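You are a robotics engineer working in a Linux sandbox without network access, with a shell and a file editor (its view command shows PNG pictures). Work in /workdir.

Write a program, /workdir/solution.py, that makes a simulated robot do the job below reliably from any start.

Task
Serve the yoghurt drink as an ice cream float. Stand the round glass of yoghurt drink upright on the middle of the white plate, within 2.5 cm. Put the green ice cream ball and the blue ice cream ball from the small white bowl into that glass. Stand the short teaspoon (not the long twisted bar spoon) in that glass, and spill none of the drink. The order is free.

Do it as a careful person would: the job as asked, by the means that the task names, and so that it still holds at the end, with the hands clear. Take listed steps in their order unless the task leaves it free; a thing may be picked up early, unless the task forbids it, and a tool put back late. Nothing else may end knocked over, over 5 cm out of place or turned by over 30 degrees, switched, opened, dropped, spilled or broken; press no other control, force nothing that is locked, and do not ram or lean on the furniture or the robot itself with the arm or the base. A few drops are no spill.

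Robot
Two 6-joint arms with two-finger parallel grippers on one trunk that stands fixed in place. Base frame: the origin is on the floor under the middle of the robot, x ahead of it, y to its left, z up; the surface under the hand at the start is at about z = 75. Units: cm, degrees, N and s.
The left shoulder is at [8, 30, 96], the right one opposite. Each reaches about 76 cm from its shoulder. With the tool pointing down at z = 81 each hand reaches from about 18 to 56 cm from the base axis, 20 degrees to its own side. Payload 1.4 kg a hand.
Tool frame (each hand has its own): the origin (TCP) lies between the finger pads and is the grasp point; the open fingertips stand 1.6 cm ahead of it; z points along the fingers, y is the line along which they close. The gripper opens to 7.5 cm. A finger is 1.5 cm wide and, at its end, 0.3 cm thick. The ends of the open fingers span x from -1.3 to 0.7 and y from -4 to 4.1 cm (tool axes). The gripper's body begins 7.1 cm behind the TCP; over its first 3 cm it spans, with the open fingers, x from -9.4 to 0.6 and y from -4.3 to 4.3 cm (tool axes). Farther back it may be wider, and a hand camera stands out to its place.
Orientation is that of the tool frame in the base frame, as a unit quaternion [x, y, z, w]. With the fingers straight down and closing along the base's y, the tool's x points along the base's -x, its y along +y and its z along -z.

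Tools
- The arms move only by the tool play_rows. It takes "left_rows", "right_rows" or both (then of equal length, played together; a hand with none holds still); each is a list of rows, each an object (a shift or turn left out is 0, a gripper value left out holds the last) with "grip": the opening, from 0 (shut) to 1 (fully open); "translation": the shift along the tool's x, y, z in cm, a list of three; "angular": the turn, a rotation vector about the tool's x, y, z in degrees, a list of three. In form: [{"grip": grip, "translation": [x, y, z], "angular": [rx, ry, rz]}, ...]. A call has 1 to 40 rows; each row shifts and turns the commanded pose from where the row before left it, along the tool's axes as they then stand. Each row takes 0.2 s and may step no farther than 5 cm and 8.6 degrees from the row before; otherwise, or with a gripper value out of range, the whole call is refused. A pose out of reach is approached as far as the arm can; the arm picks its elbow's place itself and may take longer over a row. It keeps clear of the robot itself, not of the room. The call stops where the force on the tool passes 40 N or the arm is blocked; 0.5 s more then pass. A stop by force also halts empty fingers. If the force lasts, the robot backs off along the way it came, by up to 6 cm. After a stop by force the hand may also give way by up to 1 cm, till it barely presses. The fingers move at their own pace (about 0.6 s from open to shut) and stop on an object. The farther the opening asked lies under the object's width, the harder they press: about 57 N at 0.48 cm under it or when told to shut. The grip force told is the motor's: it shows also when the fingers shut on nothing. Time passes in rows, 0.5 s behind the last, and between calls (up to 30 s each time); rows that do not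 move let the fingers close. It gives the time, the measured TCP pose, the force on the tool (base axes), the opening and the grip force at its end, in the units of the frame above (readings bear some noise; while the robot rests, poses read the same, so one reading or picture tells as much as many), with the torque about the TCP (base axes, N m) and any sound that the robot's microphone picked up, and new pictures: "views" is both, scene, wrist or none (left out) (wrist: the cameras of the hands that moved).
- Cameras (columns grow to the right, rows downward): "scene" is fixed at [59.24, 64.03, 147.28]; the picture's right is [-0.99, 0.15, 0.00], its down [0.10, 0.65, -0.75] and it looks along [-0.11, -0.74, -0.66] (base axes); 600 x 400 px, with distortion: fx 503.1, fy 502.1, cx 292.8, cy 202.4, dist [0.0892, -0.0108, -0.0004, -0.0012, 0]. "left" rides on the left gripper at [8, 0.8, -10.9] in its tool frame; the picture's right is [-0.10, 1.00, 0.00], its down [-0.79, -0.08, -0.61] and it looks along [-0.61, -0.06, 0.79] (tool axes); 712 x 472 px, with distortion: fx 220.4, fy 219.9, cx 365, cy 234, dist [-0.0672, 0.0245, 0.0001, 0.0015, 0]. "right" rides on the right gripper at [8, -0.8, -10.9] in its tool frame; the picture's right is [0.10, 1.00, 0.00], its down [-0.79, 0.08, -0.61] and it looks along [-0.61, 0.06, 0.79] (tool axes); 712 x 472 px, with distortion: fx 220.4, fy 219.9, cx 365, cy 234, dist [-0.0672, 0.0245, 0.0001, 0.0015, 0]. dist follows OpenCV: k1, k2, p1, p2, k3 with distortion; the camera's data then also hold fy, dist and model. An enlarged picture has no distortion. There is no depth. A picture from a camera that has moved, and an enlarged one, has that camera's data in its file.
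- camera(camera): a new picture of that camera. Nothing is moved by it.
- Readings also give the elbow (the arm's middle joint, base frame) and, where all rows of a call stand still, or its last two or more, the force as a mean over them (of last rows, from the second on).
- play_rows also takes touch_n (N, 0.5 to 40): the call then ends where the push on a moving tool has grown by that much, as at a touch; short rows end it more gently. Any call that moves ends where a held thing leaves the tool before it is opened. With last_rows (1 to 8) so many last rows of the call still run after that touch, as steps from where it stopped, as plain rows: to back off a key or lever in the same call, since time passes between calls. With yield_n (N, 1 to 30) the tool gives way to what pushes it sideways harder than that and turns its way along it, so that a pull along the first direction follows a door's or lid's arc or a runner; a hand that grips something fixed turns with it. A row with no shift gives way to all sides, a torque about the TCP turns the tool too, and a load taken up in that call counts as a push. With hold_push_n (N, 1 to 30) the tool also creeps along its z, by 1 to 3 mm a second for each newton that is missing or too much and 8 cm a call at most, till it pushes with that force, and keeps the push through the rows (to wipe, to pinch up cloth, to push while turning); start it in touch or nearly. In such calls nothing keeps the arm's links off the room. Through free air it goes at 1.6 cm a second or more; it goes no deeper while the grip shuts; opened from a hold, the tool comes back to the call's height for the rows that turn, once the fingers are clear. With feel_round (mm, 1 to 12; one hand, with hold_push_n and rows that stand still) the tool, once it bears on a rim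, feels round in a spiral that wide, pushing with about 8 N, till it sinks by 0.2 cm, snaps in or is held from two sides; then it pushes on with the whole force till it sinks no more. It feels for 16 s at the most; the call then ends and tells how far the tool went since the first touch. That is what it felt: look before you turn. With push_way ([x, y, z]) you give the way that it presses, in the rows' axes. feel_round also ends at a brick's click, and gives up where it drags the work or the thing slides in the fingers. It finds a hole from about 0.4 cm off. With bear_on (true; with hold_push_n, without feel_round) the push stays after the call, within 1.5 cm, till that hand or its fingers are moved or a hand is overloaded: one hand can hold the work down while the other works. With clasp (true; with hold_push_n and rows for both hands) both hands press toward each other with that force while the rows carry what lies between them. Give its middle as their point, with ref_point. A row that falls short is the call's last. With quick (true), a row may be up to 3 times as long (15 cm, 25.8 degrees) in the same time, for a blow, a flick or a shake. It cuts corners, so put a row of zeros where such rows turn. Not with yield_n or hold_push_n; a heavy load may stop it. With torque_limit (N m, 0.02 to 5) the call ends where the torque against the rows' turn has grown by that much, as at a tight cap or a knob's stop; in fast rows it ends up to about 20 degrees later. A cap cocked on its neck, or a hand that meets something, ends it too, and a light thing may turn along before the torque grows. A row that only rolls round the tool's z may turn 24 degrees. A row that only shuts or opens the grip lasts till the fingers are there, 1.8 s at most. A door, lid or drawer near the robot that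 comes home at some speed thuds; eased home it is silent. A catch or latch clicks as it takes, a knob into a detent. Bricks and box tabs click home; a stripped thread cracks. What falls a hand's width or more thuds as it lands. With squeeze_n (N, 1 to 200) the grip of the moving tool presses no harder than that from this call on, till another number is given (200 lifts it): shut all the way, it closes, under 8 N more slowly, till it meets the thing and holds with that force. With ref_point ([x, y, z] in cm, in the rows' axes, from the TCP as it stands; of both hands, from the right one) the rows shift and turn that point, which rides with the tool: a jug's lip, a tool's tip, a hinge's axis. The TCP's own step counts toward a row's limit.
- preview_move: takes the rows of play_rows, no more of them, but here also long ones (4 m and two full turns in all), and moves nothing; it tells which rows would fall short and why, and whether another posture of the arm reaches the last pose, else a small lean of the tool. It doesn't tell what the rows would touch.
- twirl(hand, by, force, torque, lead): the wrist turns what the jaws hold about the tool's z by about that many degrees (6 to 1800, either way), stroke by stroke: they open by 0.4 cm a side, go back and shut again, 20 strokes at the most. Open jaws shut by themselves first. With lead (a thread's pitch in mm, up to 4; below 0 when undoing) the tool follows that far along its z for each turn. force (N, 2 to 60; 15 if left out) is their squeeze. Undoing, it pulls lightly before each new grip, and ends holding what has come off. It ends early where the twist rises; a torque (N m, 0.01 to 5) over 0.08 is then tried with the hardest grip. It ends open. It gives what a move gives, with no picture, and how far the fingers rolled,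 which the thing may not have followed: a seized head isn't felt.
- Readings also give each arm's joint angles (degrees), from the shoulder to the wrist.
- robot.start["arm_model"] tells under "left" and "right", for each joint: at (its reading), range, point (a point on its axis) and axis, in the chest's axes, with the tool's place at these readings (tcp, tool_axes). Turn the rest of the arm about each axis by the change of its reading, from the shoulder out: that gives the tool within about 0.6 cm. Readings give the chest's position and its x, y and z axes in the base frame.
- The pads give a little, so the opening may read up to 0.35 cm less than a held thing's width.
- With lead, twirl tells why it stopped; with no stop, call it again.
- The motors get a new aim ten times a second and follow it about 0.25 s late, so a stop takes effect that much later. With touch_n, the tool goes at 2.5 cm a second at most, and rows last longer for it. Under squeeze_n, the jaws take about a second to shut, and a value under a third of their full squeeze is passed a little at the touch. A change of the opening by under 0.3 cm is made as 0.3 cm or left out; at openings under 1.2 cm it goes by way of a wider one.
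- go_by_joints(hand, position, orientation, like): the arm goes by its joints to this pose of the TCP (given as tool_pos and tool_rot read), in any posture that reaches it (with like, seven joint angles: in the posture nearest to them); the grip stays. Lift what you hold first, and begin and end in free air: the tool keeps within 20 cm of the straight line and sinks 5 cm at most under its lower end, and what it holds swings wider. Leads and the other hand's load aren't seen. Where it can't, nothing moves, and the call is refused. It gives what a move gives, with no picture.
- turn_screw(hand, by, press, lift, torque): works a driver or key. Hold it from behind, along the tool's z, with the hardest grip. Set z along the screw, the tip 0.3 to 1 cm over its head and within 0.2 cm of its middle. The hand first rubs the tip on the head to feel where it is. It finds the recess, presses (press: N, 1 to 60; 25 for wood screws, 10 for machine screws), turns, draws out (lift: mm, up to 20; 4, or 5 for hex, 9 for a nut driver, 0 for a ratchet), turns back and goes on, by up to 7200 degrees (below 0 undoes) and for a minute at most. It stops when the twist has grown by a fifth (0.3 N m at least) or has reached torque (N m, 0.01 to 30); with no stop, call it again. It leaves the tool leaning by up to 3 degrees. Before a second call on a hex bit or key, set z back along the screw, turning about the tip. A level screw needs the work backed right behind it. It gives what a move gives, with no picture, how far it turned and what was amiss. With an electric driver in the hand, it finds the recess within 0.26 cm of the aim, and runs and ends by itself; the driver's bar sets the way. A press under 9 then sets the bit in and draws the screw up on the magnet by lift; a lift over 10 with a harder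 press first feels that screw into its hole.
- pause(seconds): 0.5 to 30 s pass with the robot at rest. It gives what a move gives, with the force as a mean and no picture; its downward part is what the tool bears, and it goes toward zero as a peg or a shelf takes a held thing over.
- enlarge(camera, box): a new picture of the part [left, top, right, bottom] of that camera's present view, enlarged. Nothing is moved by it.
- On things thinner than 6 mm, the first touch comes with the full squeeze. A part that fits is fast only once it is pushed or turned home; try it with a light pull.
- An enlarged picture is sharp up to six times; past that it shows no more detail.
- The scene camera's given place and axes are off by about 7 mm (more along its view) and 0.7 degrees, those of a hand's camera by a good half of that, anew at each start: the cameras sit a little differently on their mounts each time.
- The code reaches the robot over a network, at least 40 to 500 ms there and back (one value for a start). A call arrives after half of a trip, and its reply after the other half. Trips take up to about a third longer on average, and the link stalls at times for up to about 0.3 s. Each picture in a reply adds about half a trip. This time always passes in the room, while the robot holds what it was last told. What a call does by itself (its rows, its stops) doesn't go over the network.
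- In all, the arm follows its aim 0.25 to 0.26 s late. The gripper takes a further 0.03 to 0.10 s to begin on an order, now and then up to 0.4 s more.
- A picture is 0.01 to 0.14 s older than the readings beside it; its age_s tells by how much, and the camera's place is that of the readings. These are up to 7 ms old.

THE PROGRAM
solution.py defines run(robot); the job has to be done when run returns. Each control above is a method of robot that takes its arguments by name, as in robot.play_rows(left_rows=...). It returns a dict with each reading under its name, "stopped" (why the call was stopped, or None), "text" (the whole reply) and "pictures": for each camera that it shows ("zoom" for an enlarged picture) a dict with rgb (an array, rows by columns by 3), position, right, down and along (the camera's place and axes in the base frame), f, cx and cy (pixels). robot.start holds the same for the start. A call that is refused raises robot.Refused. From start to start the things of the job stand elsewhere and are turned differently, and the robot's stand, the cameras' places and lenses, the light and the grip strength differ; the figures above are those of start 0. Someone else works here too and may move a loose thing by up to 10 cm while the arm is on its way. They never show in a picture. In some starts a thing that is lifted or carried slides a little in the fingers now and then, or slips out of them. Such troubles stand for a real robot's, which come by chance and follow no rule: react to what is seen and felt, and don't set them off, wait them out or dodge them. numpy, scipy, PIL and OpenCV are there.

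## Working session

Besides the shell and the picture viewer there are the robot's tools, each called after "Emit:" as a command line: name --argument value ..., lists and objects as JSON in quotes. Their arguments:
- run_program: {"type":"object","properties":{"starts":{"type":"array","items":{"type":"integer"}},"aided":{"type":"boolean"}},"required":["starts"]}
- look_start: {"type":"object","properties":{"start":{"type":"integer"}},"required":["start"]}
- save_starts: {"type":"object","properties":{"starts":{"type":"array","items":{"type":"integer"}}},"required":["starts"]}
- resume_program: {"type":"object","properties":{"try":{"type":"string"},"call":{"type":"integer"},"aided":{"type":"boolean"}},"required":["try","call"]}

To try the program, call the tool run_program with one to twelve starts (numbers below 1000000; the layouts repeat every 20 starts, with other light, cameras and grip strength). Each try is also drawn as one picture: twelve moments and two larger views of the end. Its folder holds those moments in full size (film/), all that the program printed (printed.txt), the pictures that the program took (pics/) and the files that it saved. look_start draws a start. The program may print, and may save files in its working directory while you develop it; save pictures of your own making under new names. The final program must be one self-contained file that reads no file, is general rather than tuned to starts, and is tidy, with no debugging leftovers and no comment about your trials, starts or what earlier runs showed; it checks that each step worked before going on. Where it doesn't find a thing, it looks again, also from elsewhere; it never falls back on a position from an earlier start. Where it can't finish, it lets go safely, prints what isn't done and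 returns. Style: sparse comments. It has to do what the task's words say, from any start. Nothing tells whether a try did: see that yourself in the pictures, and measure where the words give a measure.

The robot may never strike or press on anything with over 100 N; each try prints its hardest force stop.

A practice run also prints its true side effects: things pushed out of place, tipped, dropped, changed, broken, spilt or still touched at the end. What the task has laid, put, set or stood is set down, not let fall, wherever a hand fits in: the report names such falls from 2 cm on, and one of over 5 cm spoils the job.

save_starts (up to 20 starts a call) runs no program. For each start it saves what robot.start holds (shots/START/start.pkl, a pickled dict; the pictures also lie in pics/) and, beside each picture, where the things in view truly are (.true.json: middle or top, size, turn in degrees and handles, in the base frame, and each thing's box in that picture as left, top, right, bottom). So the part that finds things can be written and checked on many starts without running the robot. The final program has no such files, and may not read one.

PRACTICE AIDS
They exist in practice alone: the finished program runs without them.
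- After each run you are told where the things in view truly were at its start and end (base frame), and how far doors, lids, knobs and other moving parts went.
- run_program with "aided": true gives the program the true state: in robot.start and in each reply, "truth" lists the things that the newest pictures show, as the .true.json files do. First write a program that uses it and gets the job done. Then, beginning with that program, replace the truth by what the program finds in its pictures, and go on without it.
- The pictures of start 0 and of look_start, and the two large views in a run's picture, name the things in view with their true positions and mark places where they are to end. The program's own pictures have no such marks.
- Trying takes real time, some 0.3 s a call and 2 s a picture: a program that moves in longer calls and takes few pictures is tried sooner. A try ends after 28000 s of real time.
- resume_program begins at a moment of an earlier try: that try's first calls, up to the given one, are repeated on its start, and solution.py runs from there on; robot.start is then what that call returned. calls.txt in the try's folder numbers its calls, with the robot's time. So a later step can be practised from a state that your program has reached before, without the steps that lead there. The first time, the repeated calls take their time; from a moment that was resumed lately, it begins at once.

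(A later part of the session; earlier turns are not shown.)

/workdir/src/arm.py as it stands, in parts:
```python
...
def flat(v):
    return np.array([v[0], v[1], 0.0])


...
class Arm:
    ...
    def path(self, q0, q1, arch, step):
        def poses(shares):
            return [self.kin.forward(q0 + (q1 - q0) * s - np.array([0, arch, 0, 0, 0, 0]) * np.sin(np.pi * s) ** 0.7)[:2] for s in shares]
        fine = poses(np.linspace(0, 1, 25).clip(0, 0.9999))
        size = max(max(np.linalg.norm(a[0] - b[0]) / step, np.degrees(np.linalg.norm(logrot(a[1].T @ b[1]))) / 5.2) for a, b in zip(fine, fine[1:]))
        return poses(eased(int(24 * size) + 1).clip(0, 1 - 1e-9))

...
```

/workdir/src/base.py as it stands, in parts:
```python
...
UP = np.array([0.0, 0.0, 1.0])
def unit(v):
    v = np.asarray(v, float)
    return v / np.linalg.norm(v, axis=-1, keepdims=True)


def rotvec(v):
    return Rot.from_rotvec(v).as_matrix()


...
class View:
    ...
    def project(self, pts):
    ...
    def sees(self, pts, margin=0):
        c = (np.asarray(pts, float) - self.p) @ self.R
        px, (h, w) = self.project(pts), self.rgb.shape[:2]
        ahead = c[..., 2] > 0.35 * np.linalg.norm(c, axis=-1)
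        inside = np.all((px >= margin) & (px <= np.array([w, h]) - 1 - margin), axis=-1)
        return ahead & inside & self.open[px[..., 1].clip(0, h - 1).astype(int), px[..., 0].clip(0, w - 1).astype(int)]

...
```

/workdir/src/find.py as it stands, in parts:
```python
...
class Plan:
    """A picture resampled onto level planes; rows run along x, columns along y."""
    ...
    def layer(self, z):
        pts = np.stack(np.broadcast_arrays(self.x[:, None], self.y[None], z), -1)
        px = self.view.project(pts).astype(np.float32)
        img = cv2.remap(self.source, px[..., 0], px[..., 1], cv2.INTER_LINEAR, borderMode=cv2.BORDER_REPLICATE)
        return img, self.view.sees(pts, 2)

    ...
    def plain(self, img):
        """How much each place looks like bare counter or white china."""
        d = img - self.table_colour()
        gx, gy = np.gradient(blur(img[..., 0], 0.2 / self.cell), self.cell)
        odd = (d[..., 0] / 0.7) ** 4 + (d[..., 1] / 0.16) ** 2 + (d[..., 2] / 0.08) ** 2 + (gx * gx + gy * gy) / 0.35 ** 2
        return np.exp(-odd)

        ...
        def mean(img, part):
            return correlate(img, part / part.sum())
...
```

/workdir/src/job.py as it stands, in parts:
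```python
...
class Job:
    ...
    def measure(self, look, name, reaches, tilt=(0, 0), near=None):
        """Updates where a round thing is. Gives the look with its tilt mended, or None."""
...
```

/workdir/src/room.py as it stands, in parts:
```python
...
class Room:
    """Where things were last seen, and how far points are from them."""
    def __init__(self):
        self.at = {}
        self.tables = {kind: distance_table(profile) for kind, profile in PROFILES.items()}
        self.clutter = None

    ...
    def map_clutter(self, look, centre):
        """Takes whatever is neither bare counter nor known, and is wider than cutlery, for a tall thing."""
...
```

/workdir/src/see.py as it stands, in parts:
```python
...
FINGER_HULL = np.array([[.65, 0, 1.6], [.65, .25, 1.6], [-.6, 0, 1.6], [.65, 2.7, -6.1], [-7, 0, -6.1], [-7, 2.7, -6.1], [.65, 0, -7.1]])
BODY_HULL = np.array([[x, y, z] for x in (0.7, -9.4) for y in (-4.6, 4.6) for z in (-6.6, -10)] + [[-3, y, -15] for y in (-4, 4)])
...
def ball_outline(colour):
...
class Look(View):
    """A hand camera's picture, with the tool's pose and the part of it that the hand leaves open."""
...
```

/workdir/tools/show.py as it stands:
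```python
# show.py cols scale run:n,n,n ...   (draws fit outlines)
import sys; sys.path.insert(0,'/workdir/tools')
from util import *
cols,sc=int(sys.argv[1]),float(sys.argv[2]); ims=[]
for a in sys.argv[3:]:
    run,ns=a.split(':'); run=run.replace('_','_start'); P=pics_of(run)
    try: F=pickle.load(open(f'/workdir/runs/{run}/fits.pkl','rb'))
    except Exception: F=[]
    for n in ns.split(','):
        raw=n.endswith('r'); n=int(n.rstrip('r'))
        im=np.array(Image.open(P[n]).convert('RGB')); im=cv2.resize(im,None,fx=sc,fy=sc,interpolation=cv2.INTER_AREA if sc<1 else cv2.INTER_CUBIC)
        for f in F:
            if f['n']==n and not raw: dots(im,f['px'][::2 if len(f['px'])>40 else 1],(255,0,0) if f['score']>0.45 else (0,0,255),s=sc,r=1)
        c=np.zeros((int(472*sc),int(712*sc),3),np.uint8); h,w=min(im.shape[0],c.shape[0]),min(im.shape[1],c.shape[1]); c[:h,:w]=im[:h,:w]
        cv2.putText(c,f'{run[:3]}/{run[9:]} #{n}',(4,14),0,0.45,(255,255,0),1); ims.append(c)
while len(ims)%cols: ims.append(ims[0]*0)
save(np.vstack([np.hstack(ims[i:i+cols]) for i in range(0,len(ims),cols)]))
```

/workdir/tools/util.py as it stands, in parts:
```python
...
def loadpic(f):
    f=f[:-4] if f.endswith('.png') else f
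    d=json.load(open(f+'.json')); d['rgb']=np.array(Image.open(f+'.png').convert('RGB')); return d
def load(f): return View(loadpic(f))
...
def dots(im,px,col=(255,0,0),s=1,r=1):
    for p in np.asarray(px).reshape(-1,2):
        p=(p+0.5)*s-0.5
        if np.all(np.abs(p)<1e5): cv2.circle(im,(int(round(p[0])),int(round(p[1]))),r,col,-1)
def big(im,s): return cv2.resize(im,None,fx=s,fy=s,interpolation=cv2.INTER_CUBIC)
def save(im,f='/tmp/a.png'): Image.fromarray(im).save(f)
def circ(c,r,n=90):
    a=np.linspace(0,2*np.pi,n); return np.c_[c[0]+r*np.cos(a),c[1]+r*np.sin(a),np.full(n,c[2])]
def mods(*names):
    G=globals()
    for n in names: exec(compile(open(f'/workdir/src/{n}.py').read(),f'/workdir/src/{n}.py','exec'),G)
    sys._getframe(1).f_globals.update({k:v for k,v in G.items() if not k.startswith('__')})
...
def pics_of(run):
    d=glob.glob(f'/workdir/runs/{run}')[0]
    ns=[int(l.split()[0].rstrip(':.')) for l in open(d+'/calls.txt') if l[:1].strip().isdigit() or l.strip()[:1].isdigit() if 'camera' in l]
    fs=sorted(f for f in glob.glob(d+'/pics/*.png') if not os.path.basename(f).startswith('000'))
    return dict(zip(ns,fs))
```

View /tmp/a.png

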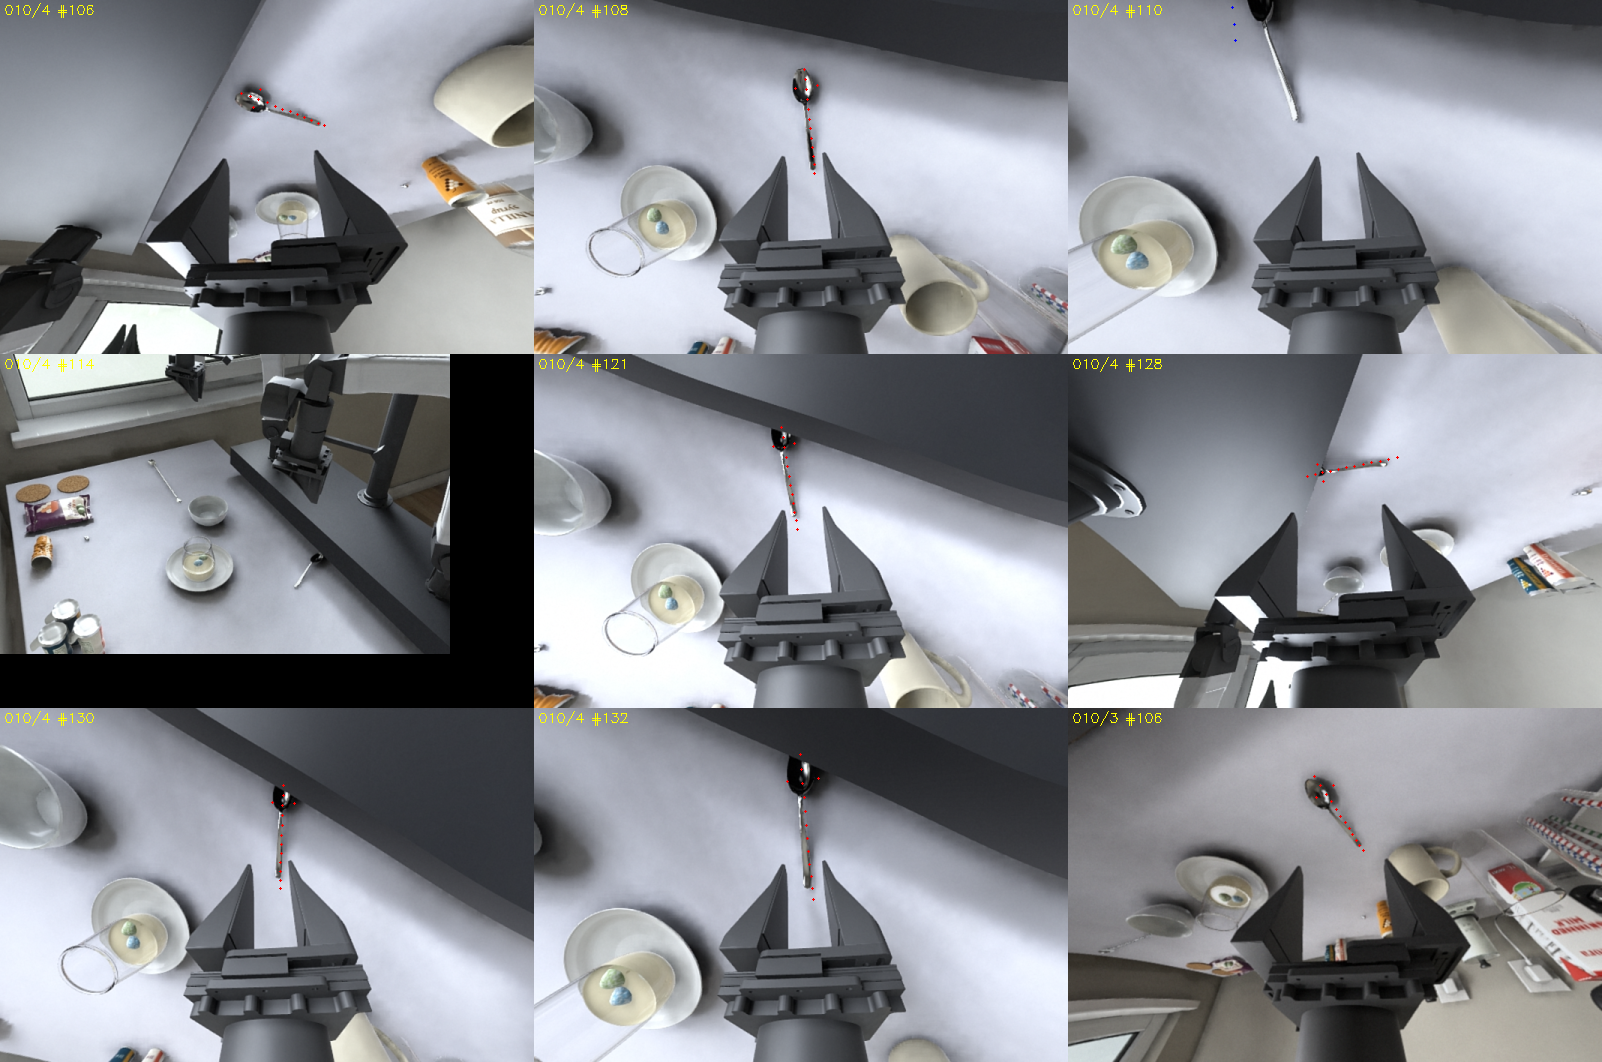

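```bash
cd /workdir && python3 tools/show.py 3 0.8 010_17:110r,112r,115,120r,137r,142 010_3:32,65,120
```

```text
(no output)
```

View /tmp/a.png

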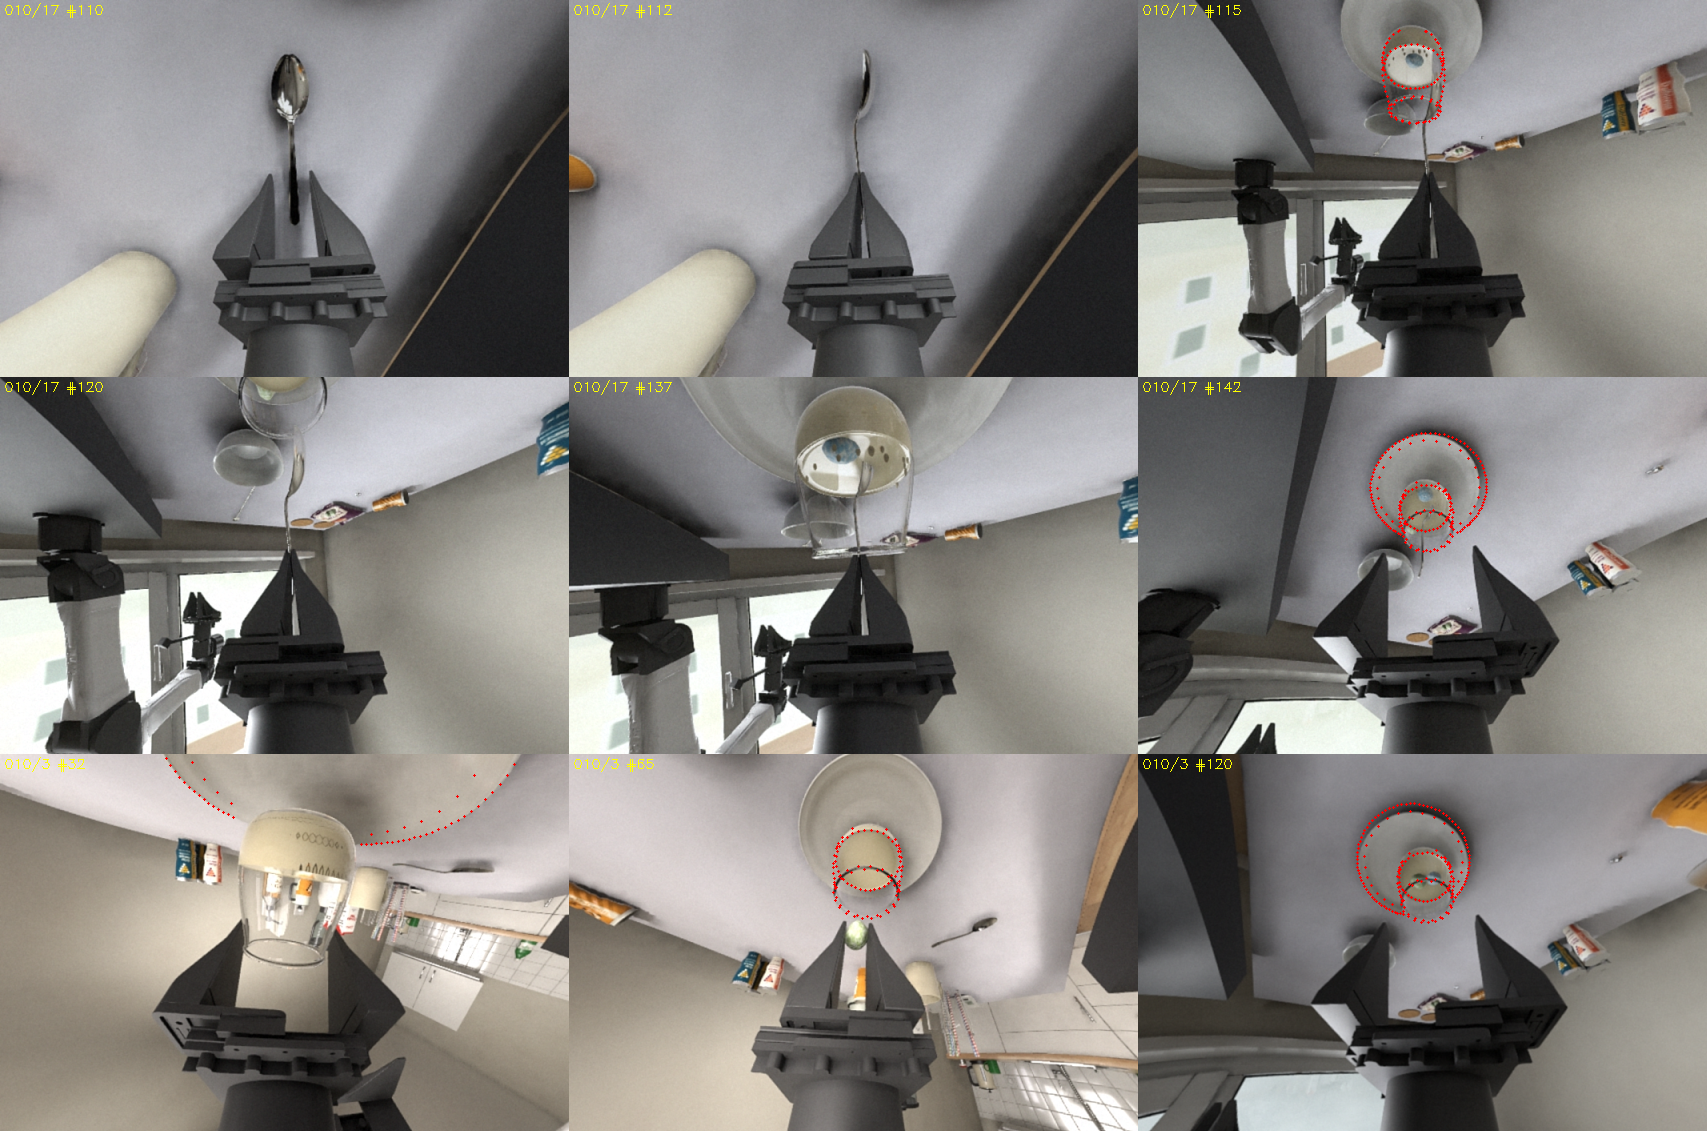

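```bash
cd /workdir && cat >> tools/util.py <<'E'
def look_of(run,n):
    run=run.replace('_','_start') if 'start' not in run else run
    F=[f for f in pickle.load(open(f'/workdir/runs/{run}/fits.pkl','rb')) if f['n']==n]; f=F[0]
    L=Look.__new__(Look); View.__init__(L,loadpic(pics_of(run)[n]))
    L.p,L.R,L.tool,L.tcp,L.width=f['p'],f['R'],f['tool'],f['tcp'],f['width']
    L.open=np.unpackbits(f['open'])[:472*712].reshape(472,712).astype(bool)
    return L,F
E
cat > /tmp/t9.py <<'E'
import sys; sys.path.insert(0,'/workdir/tools')
from util import *
mods('find','fit','see','arm','room')
ims=[]
for run,n in (('010_3',106),('010_4',106),('010_17',101)):
    L,F=look_of(run,n); f=F[0]; room=Room(); T=f['truth']
    for k in ('plate','bowl','glass'): room.at[k]=np.r_[T[k]['centre'][:2],75]
    room.map_clutter(L,f['foot'])
    c=f['foot']; plan=Plan(L,(c[0]-20,c[0]+20),(c[1]-20,c[1]+20),0.25)
    pts=np.stack(np.broadcast_arrays(plan.x[:,None],plan.y[None],75),-1); px=L.project(pts).astype(np.float32)
    im=cv2.remap(L.rgb,px[...,0],px[...,1],1); im[~L.sees(pts,2)]//=3
    pl=(plan.plain(plan.layer(75)[0])*255).astype(np.uint8); pl=np.dstack([pl]*3)
    if room.clutter: pl[room.clutter[1]==0,0]=255
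    ims.append(np.vstack([big(im,3),big(pl,3)]))
save(np.hstack(ims))
E
python3 /tmp/t9.py
```

```text
(no output)
```

View /tmp/a.png

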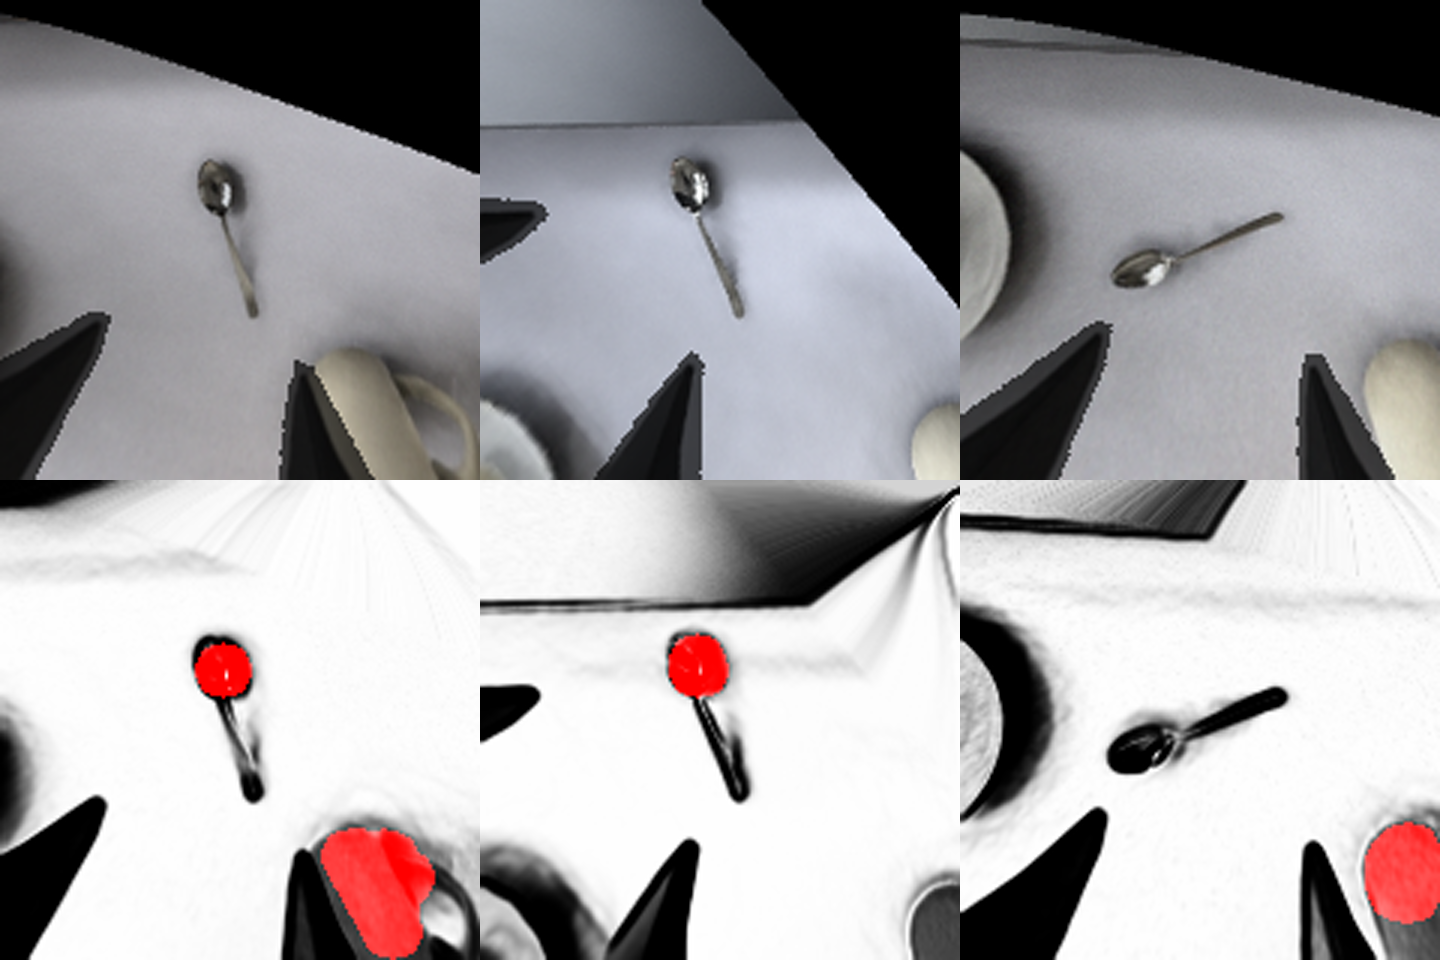

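```bash
cd /workdir && cat > /tmp/t10.py <<'E'
import sys; sys.path.insert(0,'/workdir/tools')
from util import *
ims=[]
for run,ns in (('010_start3',(55,60,62,85,87)),('010_start4',(52,57,59,85,87)),('010_start17',(57,62,64,83,85))):
    P=pics_of(run); ims.append(np.hstack([big(np.array(Image.open(P[n]).convert('RGB'))[110:330,245:485],1.5) for n in ns]))
save(np.vstack(ims))
E
python3 /tmp/t10.py
```

```text
(no output)
```

View /tmp/a.png

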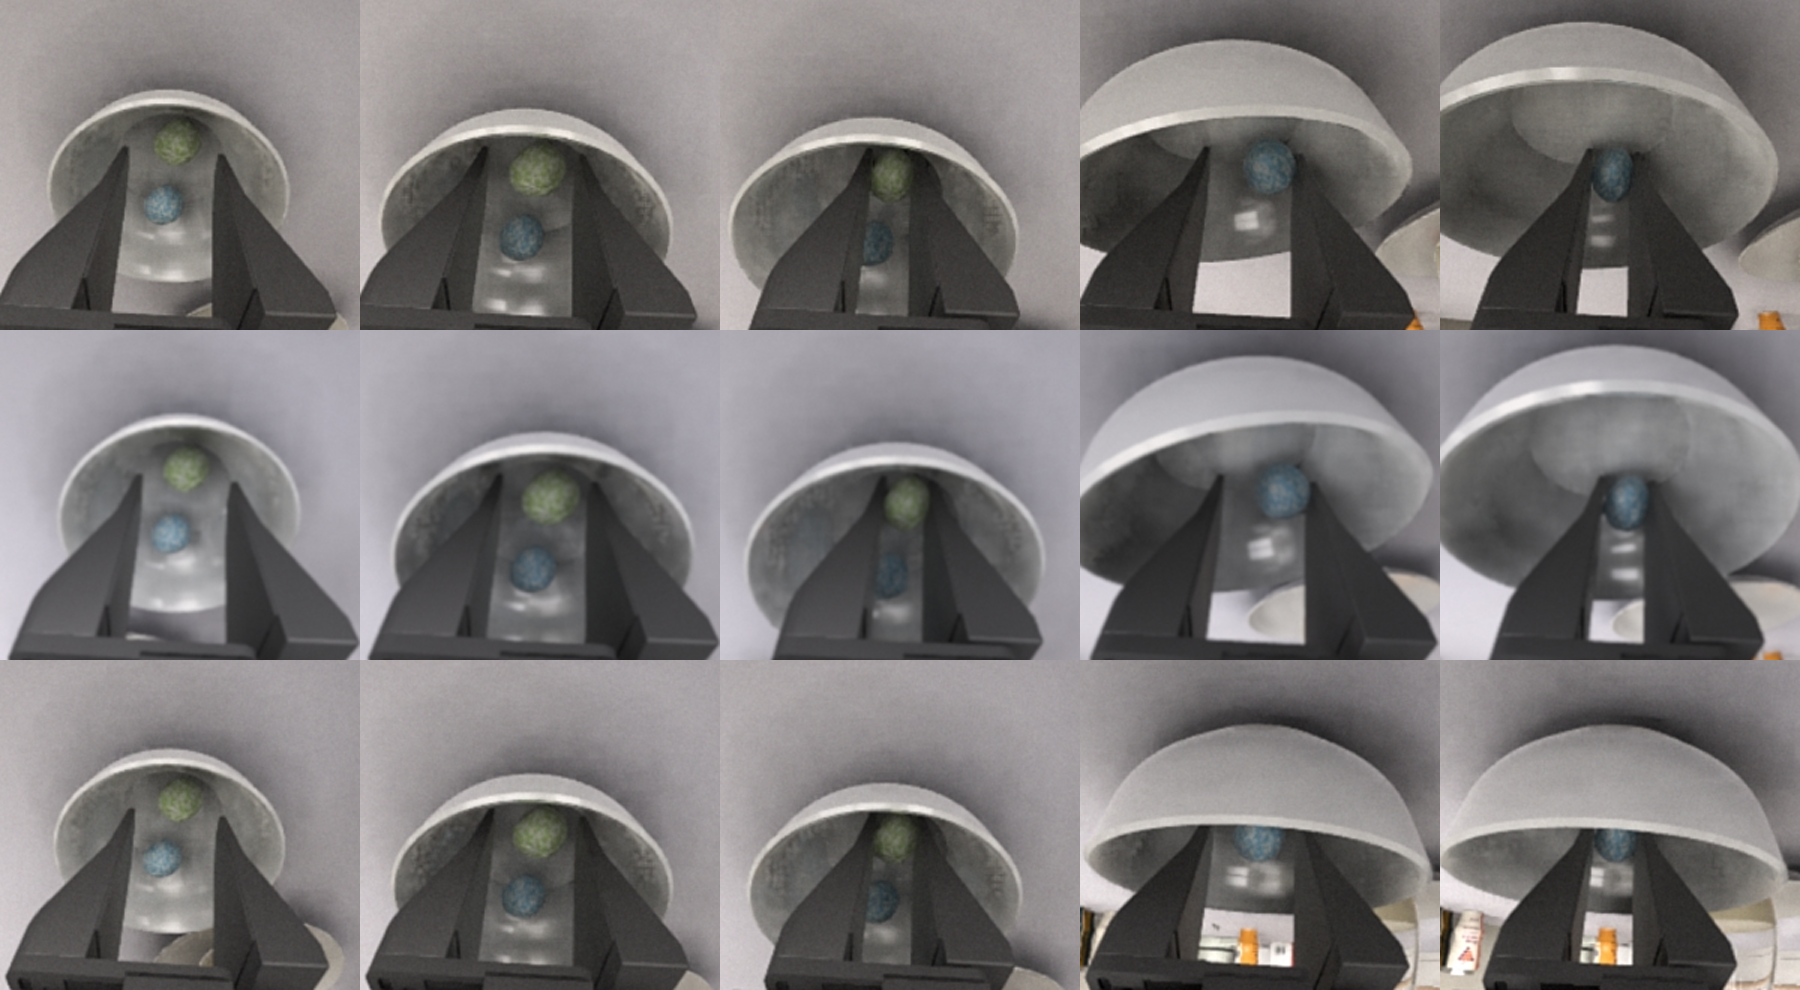

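```bash
cd /workdir && cat > /tmp/t11.py <<'E'
import sys; sys.path.insert(0,'/workdir/tools')
from util import *
mods('find','fit','see','arm','room')
ims=[]
for run in ('010_start3','010_start4','010_start17'):
    A=pickle.load(open(f'/workdir/runs/{run}/fits.pkl','rb'))
    k=[i for i,f in enumerate(A) if f['name']=='plate' and f['width']<7.3]
    g=A[k[0]-1]; hang_tool=(rotvec([*g['tilt'],0])@g['tool']).T@(g['foot']-g['tcp']); up_tool=(rotvec([*g['tilt'],0])@g['tool']).T@UP
    print(run,'at grasp: hang',hang_tool,'up',np.degrees(np.arctan2(up_tool[0],up_tool[2])))
    for i in k:
        f=A[i]; L,_=look_of(run,f['n']); T=f['truth']
        mount=None
        cover=np.zeros((472,712),np.uint8)
        for hull in ((FINGER_HULL + [0, L.width / 2, 0]), (FINGER_HULL + [0, L.width / 2, 0]) * [1, -1, 1], BODY_HULL):
            cv2.fillConvexPoly(cover, cv2.convexHull(L.project(L.tcp + hull @ L.tool.T).astype(np.int32)), 1)
        L.open=cv2.dilate(cover,np.ones((7,7),np.uint8))==0
        t0=np.cross(L.tool@up_tool,UP)[:2]
        foot,tilt,sc=L.measure(glass_outline,L.tcp+rotvec([*t0,0])@L.tool@hang_tool,1.0,t0)
        Rg=rotvec([*tilt,0])@L.tool; h=Rg.T@(foot-L.tcp); u=Rg.T@UP
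        Rp=rotvec([*f['tilt'],0])@L.tool
        print('  held: hang',h,'up',round(np.degrees(np.arctan2(u[0],u[2])),1),'sc',round(sc,2),'tiltg',np.degrees(tilt),'tiltp',np.degrees(f['tilt']),'| foot-plate est',L.tcp+Rp@h-f['foot'],'true',np.r_[T['glass']['centre'][:2],T['glass']['foot_top_z'][0]]-np.r_[T['plate']['centre'][:2],75],'tilt',T['glass']['tilt'])
        im=L.rgb.copy(); px,n,sg,seen=L.debug[0]; dots(im,px[seen]); ims.append(im[:330,150:580])
save(np.hstack(ims))
E
python3 /tmp/t11.py
```

```text
010_start3 at grasp: hang [7.32 0.39 3.  ] up -110.50700505453565
  held: hang [7.26 0.38 3.21] up -110.4 sc 0.66 tiltg [-3.04 -1.37] tiltp [-3.11 -1.51] | foot-plate est [ 0.49 -0.44  3.13] true [ 0.6 -0.2  3. ] tilt 3
010_start4 at grasp: hang [6.89 0.07 6.24] up -131.3440015324872
  held: hang [6.78 0.07 6.39] up -131.6 sc 0.68 tiltg [-2.04  2.29] tiltp [-2.22  2.96] | foot-plate est [-0.54  0.28  2.03] true [-0.3  0.6  1.8] tilt 1
010_start17 at grasp: hang [ 6.66 -0.07  5.25] up -128.44172179781003
  held: hang [6.64 0.13 5.53] up -127.2 sc 0.67 tiltg [1.39 4.23] tiltp [2.46 1.62] | foot-plate est [0.23 1.27 2.59] true [0.1 1.2 2.6] tilt 2
  held: hang [6.59 0.09 5.59] up -126.6 sc 0.68 tiltg [0.6  2.78] tiltp [2.74 2.47] | foot-plate est [-0.13  0.07  2.18] true [-0.2 -0.2  2.2] tilt 1
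```

View /tmp/a.png

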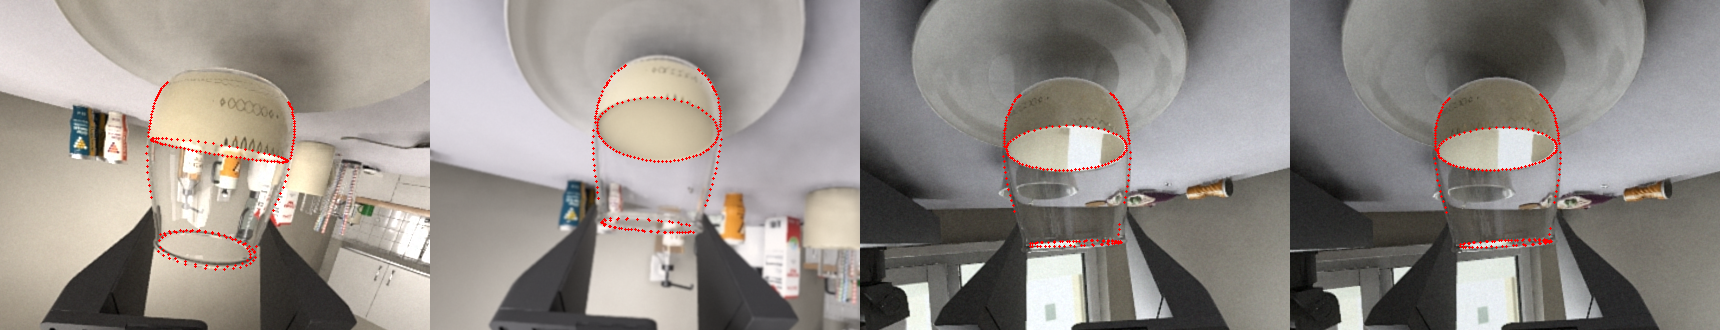

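```bash
cd /workdir && cat > /tmp/t12.py <<'E'
import sys; sys.path.insert(0,'/workdir/tools')
from util import *
mods('find','fit','see','arm','room')
# ball distance from size alone; plate with the glass's tilt; slab's lower edge
for run in ('010_start3','010_start4','010_start17'):
    A=pickle.load(open(f'/workdir/runs/{run}/fits.pkl','rb'))
    for i,f in enumerate(A):
        if f['name'] in ('green','blue') and f['score']>0.4 and f['width']<6:
            L,_=look_of(run,f['n']); d=unit(f['foot']-L.p)
            c,_,s=L.measure(ball_outline(f['name']),f['foot']+0.8*d,0.8,height=0.8,lean=0.01)
            print(run[4:],f['n'],f['name'],'dist',np.linalg.norm(f['foot']-L.p).round(1),'err',c-f['foot'],round(s,2))
        if f['name']=='plate' and A[i-1]['n']==f['n']:
            g=A[i-1]; L,_=look_of(run,f['n']); T=f['truth']
            c,t,s=L.measure(plate_outline,g['foot']-0.6*UP,1.5,height=0.25,lean=0.8)
            print('   PLATE',run,f['n'],'old',g['foot']-f['foot'],'new',g['foot']-c,np.degrees(t),round(s,2),'true',np.array(T['glass']['centre'])-T['plate']['centre'])
E
python3 /tmp/t12.py; python3 tools/show.py 3 0.8 010_3:48r,73r,100r 010_4:75r,100r,135r 010_17:74r,95r,140r
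```

```text
   PLATE 010_start3 48 old [1.06 0.8  0.92] new [0.84 0.68 0.71] [-0.29 -0.39] 0.73 true [0.9 1.  4.2]
start3 52 green dist 23.5 err [ 0.2   0.76 -1.08] 0.88
start3 52 blue dist 25.4 err [ 0.36  0.72 -0.87] 0.81
start3 55 green dist 16.8 err [ 0.14  0.64 -0.9 ] 0.79
start3 55 blue dist 19.6 err [ 0.34  0.38 -1.04] 0.7
start3 77 blue dist 21.7 err [ 0.66  0.29 -0.59] 0.86
start3 82 blue dist 16.6 err [ 0.63  0.37 -0.66] 0.79
   PLATE 010_start3 120 old [ 1.69 -0.24  0.97] new [0.98 1.04 0.42] [0.49 0.06] 0.5 true [0.9 1.  4.2]
   PLATE 010_start4 43 old [1.09 1.08 1.03] new [0.27 0.5  0.49] [-0.8   0.57] 0.66 true [0.7 1.  4.2]
start4 47 green dist 23.7 err [ 0.24  0.86 -1.37] 0.89
start4 47 blue dist 25.4 err [ 0.23  1.01 -0.72] 0.75
start4 52 green dist 17.0 err [ 0.23  0.78 -1.04] 0.86
start4 52 blue dist 19.6 err [ 0.42  0.57 -0.84] 0.76
start4 79 blue dist 21.8 err [ 0.82  0.33 -0.69] 0.88
start4 82 blue dist 16.0 err [ 0.83  0.44 -0.75] 0.81
   PLATE 010_start4 135 old [ 1.01 -0.49  1.2 ] new [ 0.14 -0.42  0.66] [-0.21 -0.02] 0.51 true [0.7 1.  4.2]
   PLATE 010_start17 48 old [ 0.31 -0.82 -1.73] new [ 0.61 -0.88  0.78] [-0.53 -0.17] 0.53 true [ 0.3 -1.   4.2]
start17 54 green dist 24.1 err [-0.05  0.39 -1.41] 0.91
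start17 54 blue dist 25.9 err [ 0.01  0.5  -1.12] 0.8
start17 57 green dist 17.7 err [ 0.09  0.71 -1.01] 0.81
start17 57 blue dist 20.3 err [ 0.34  0.47 -1.04] 0.75
start17 78 blue dist 21.0 err [ 0.62  0.71 -0.83] 0.76
start17 81 blue dist 16.8 err [ 0.46  0.55 -0.56] 0.81
   PLATE 010_start17 142 old [-0.32 -0.13 -0.92] new [ 0.68 -0.38  0.53] [-0.01 -0.15] 0.49 true [ 0.5 -1.1  4.2]
```

View /tmp/a.png

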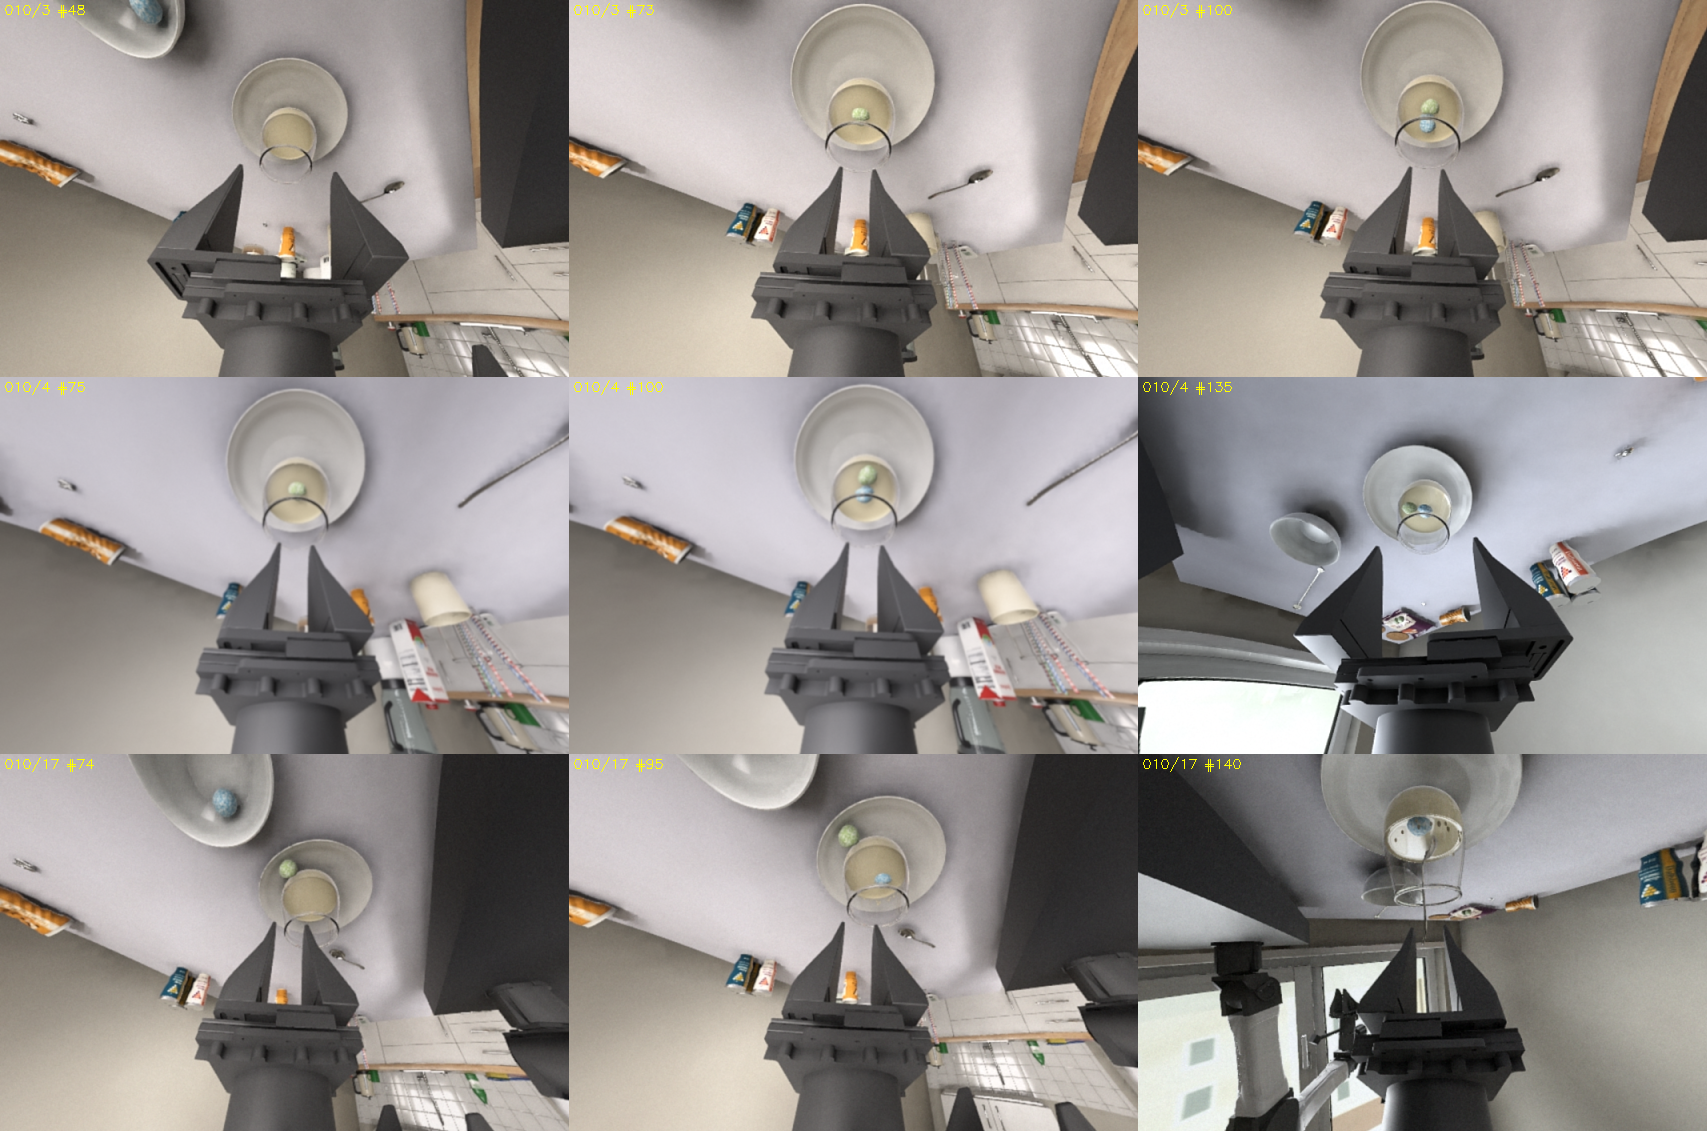

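```bash
cd /workdir && cat > /tmp/t13.py <<'E'
import sys; sys.path.insert(0,'/workdir/tools')
from util import *
mods('find','fit','see','arm','room')
ims=[]
for run in ('010_start3','010_start4','010_start17'):
    A=pickle.load(open(f'/workdir/runs/{run}/fits.pkl','rb'))
    for i,f in enumerate(A):
        if f['name']=='plate' and A[i-1]['n']==f['n']:
            g=A[i-1]; L,_=look_of(run,f['n']); T=f['truth']
            c,t,s=L.measure(plate_outline,g['foot']-0.6*UP,1.5,height=0.25,lean=0.8)
            px,n,sg,seen=L.debug[0]
            tr=g['foot']-0.6*UP+flat(np.array(T['plate']['centre'])-T['glass']['centre'])
            m=px[seen].mean(0); x0,y0=int(m[0]-100),max(int(m[1]-85),0)
            im=big(L.rgb[y0:y0+200,x0:x0+200],3); im=np.clip((im.astype(float)-60)*1.6,0,255).astype(np.uint8)
            dots(im,px[seen][::2]-[x0,y0],s=3); dots(im,L.project(circ(tr+1.9*UP,8.42,40))-[x0,y0],(0,255,0),s=3); dots(im,g['px']-[x0,y0],(0,0,255),s=3); ims.append(im)
save(np.vstack([np.hstack(ims[:3]),np.hstack(ims[3:])]))
E
python3 /tmp/t13.py
```

```text
(no output)
```

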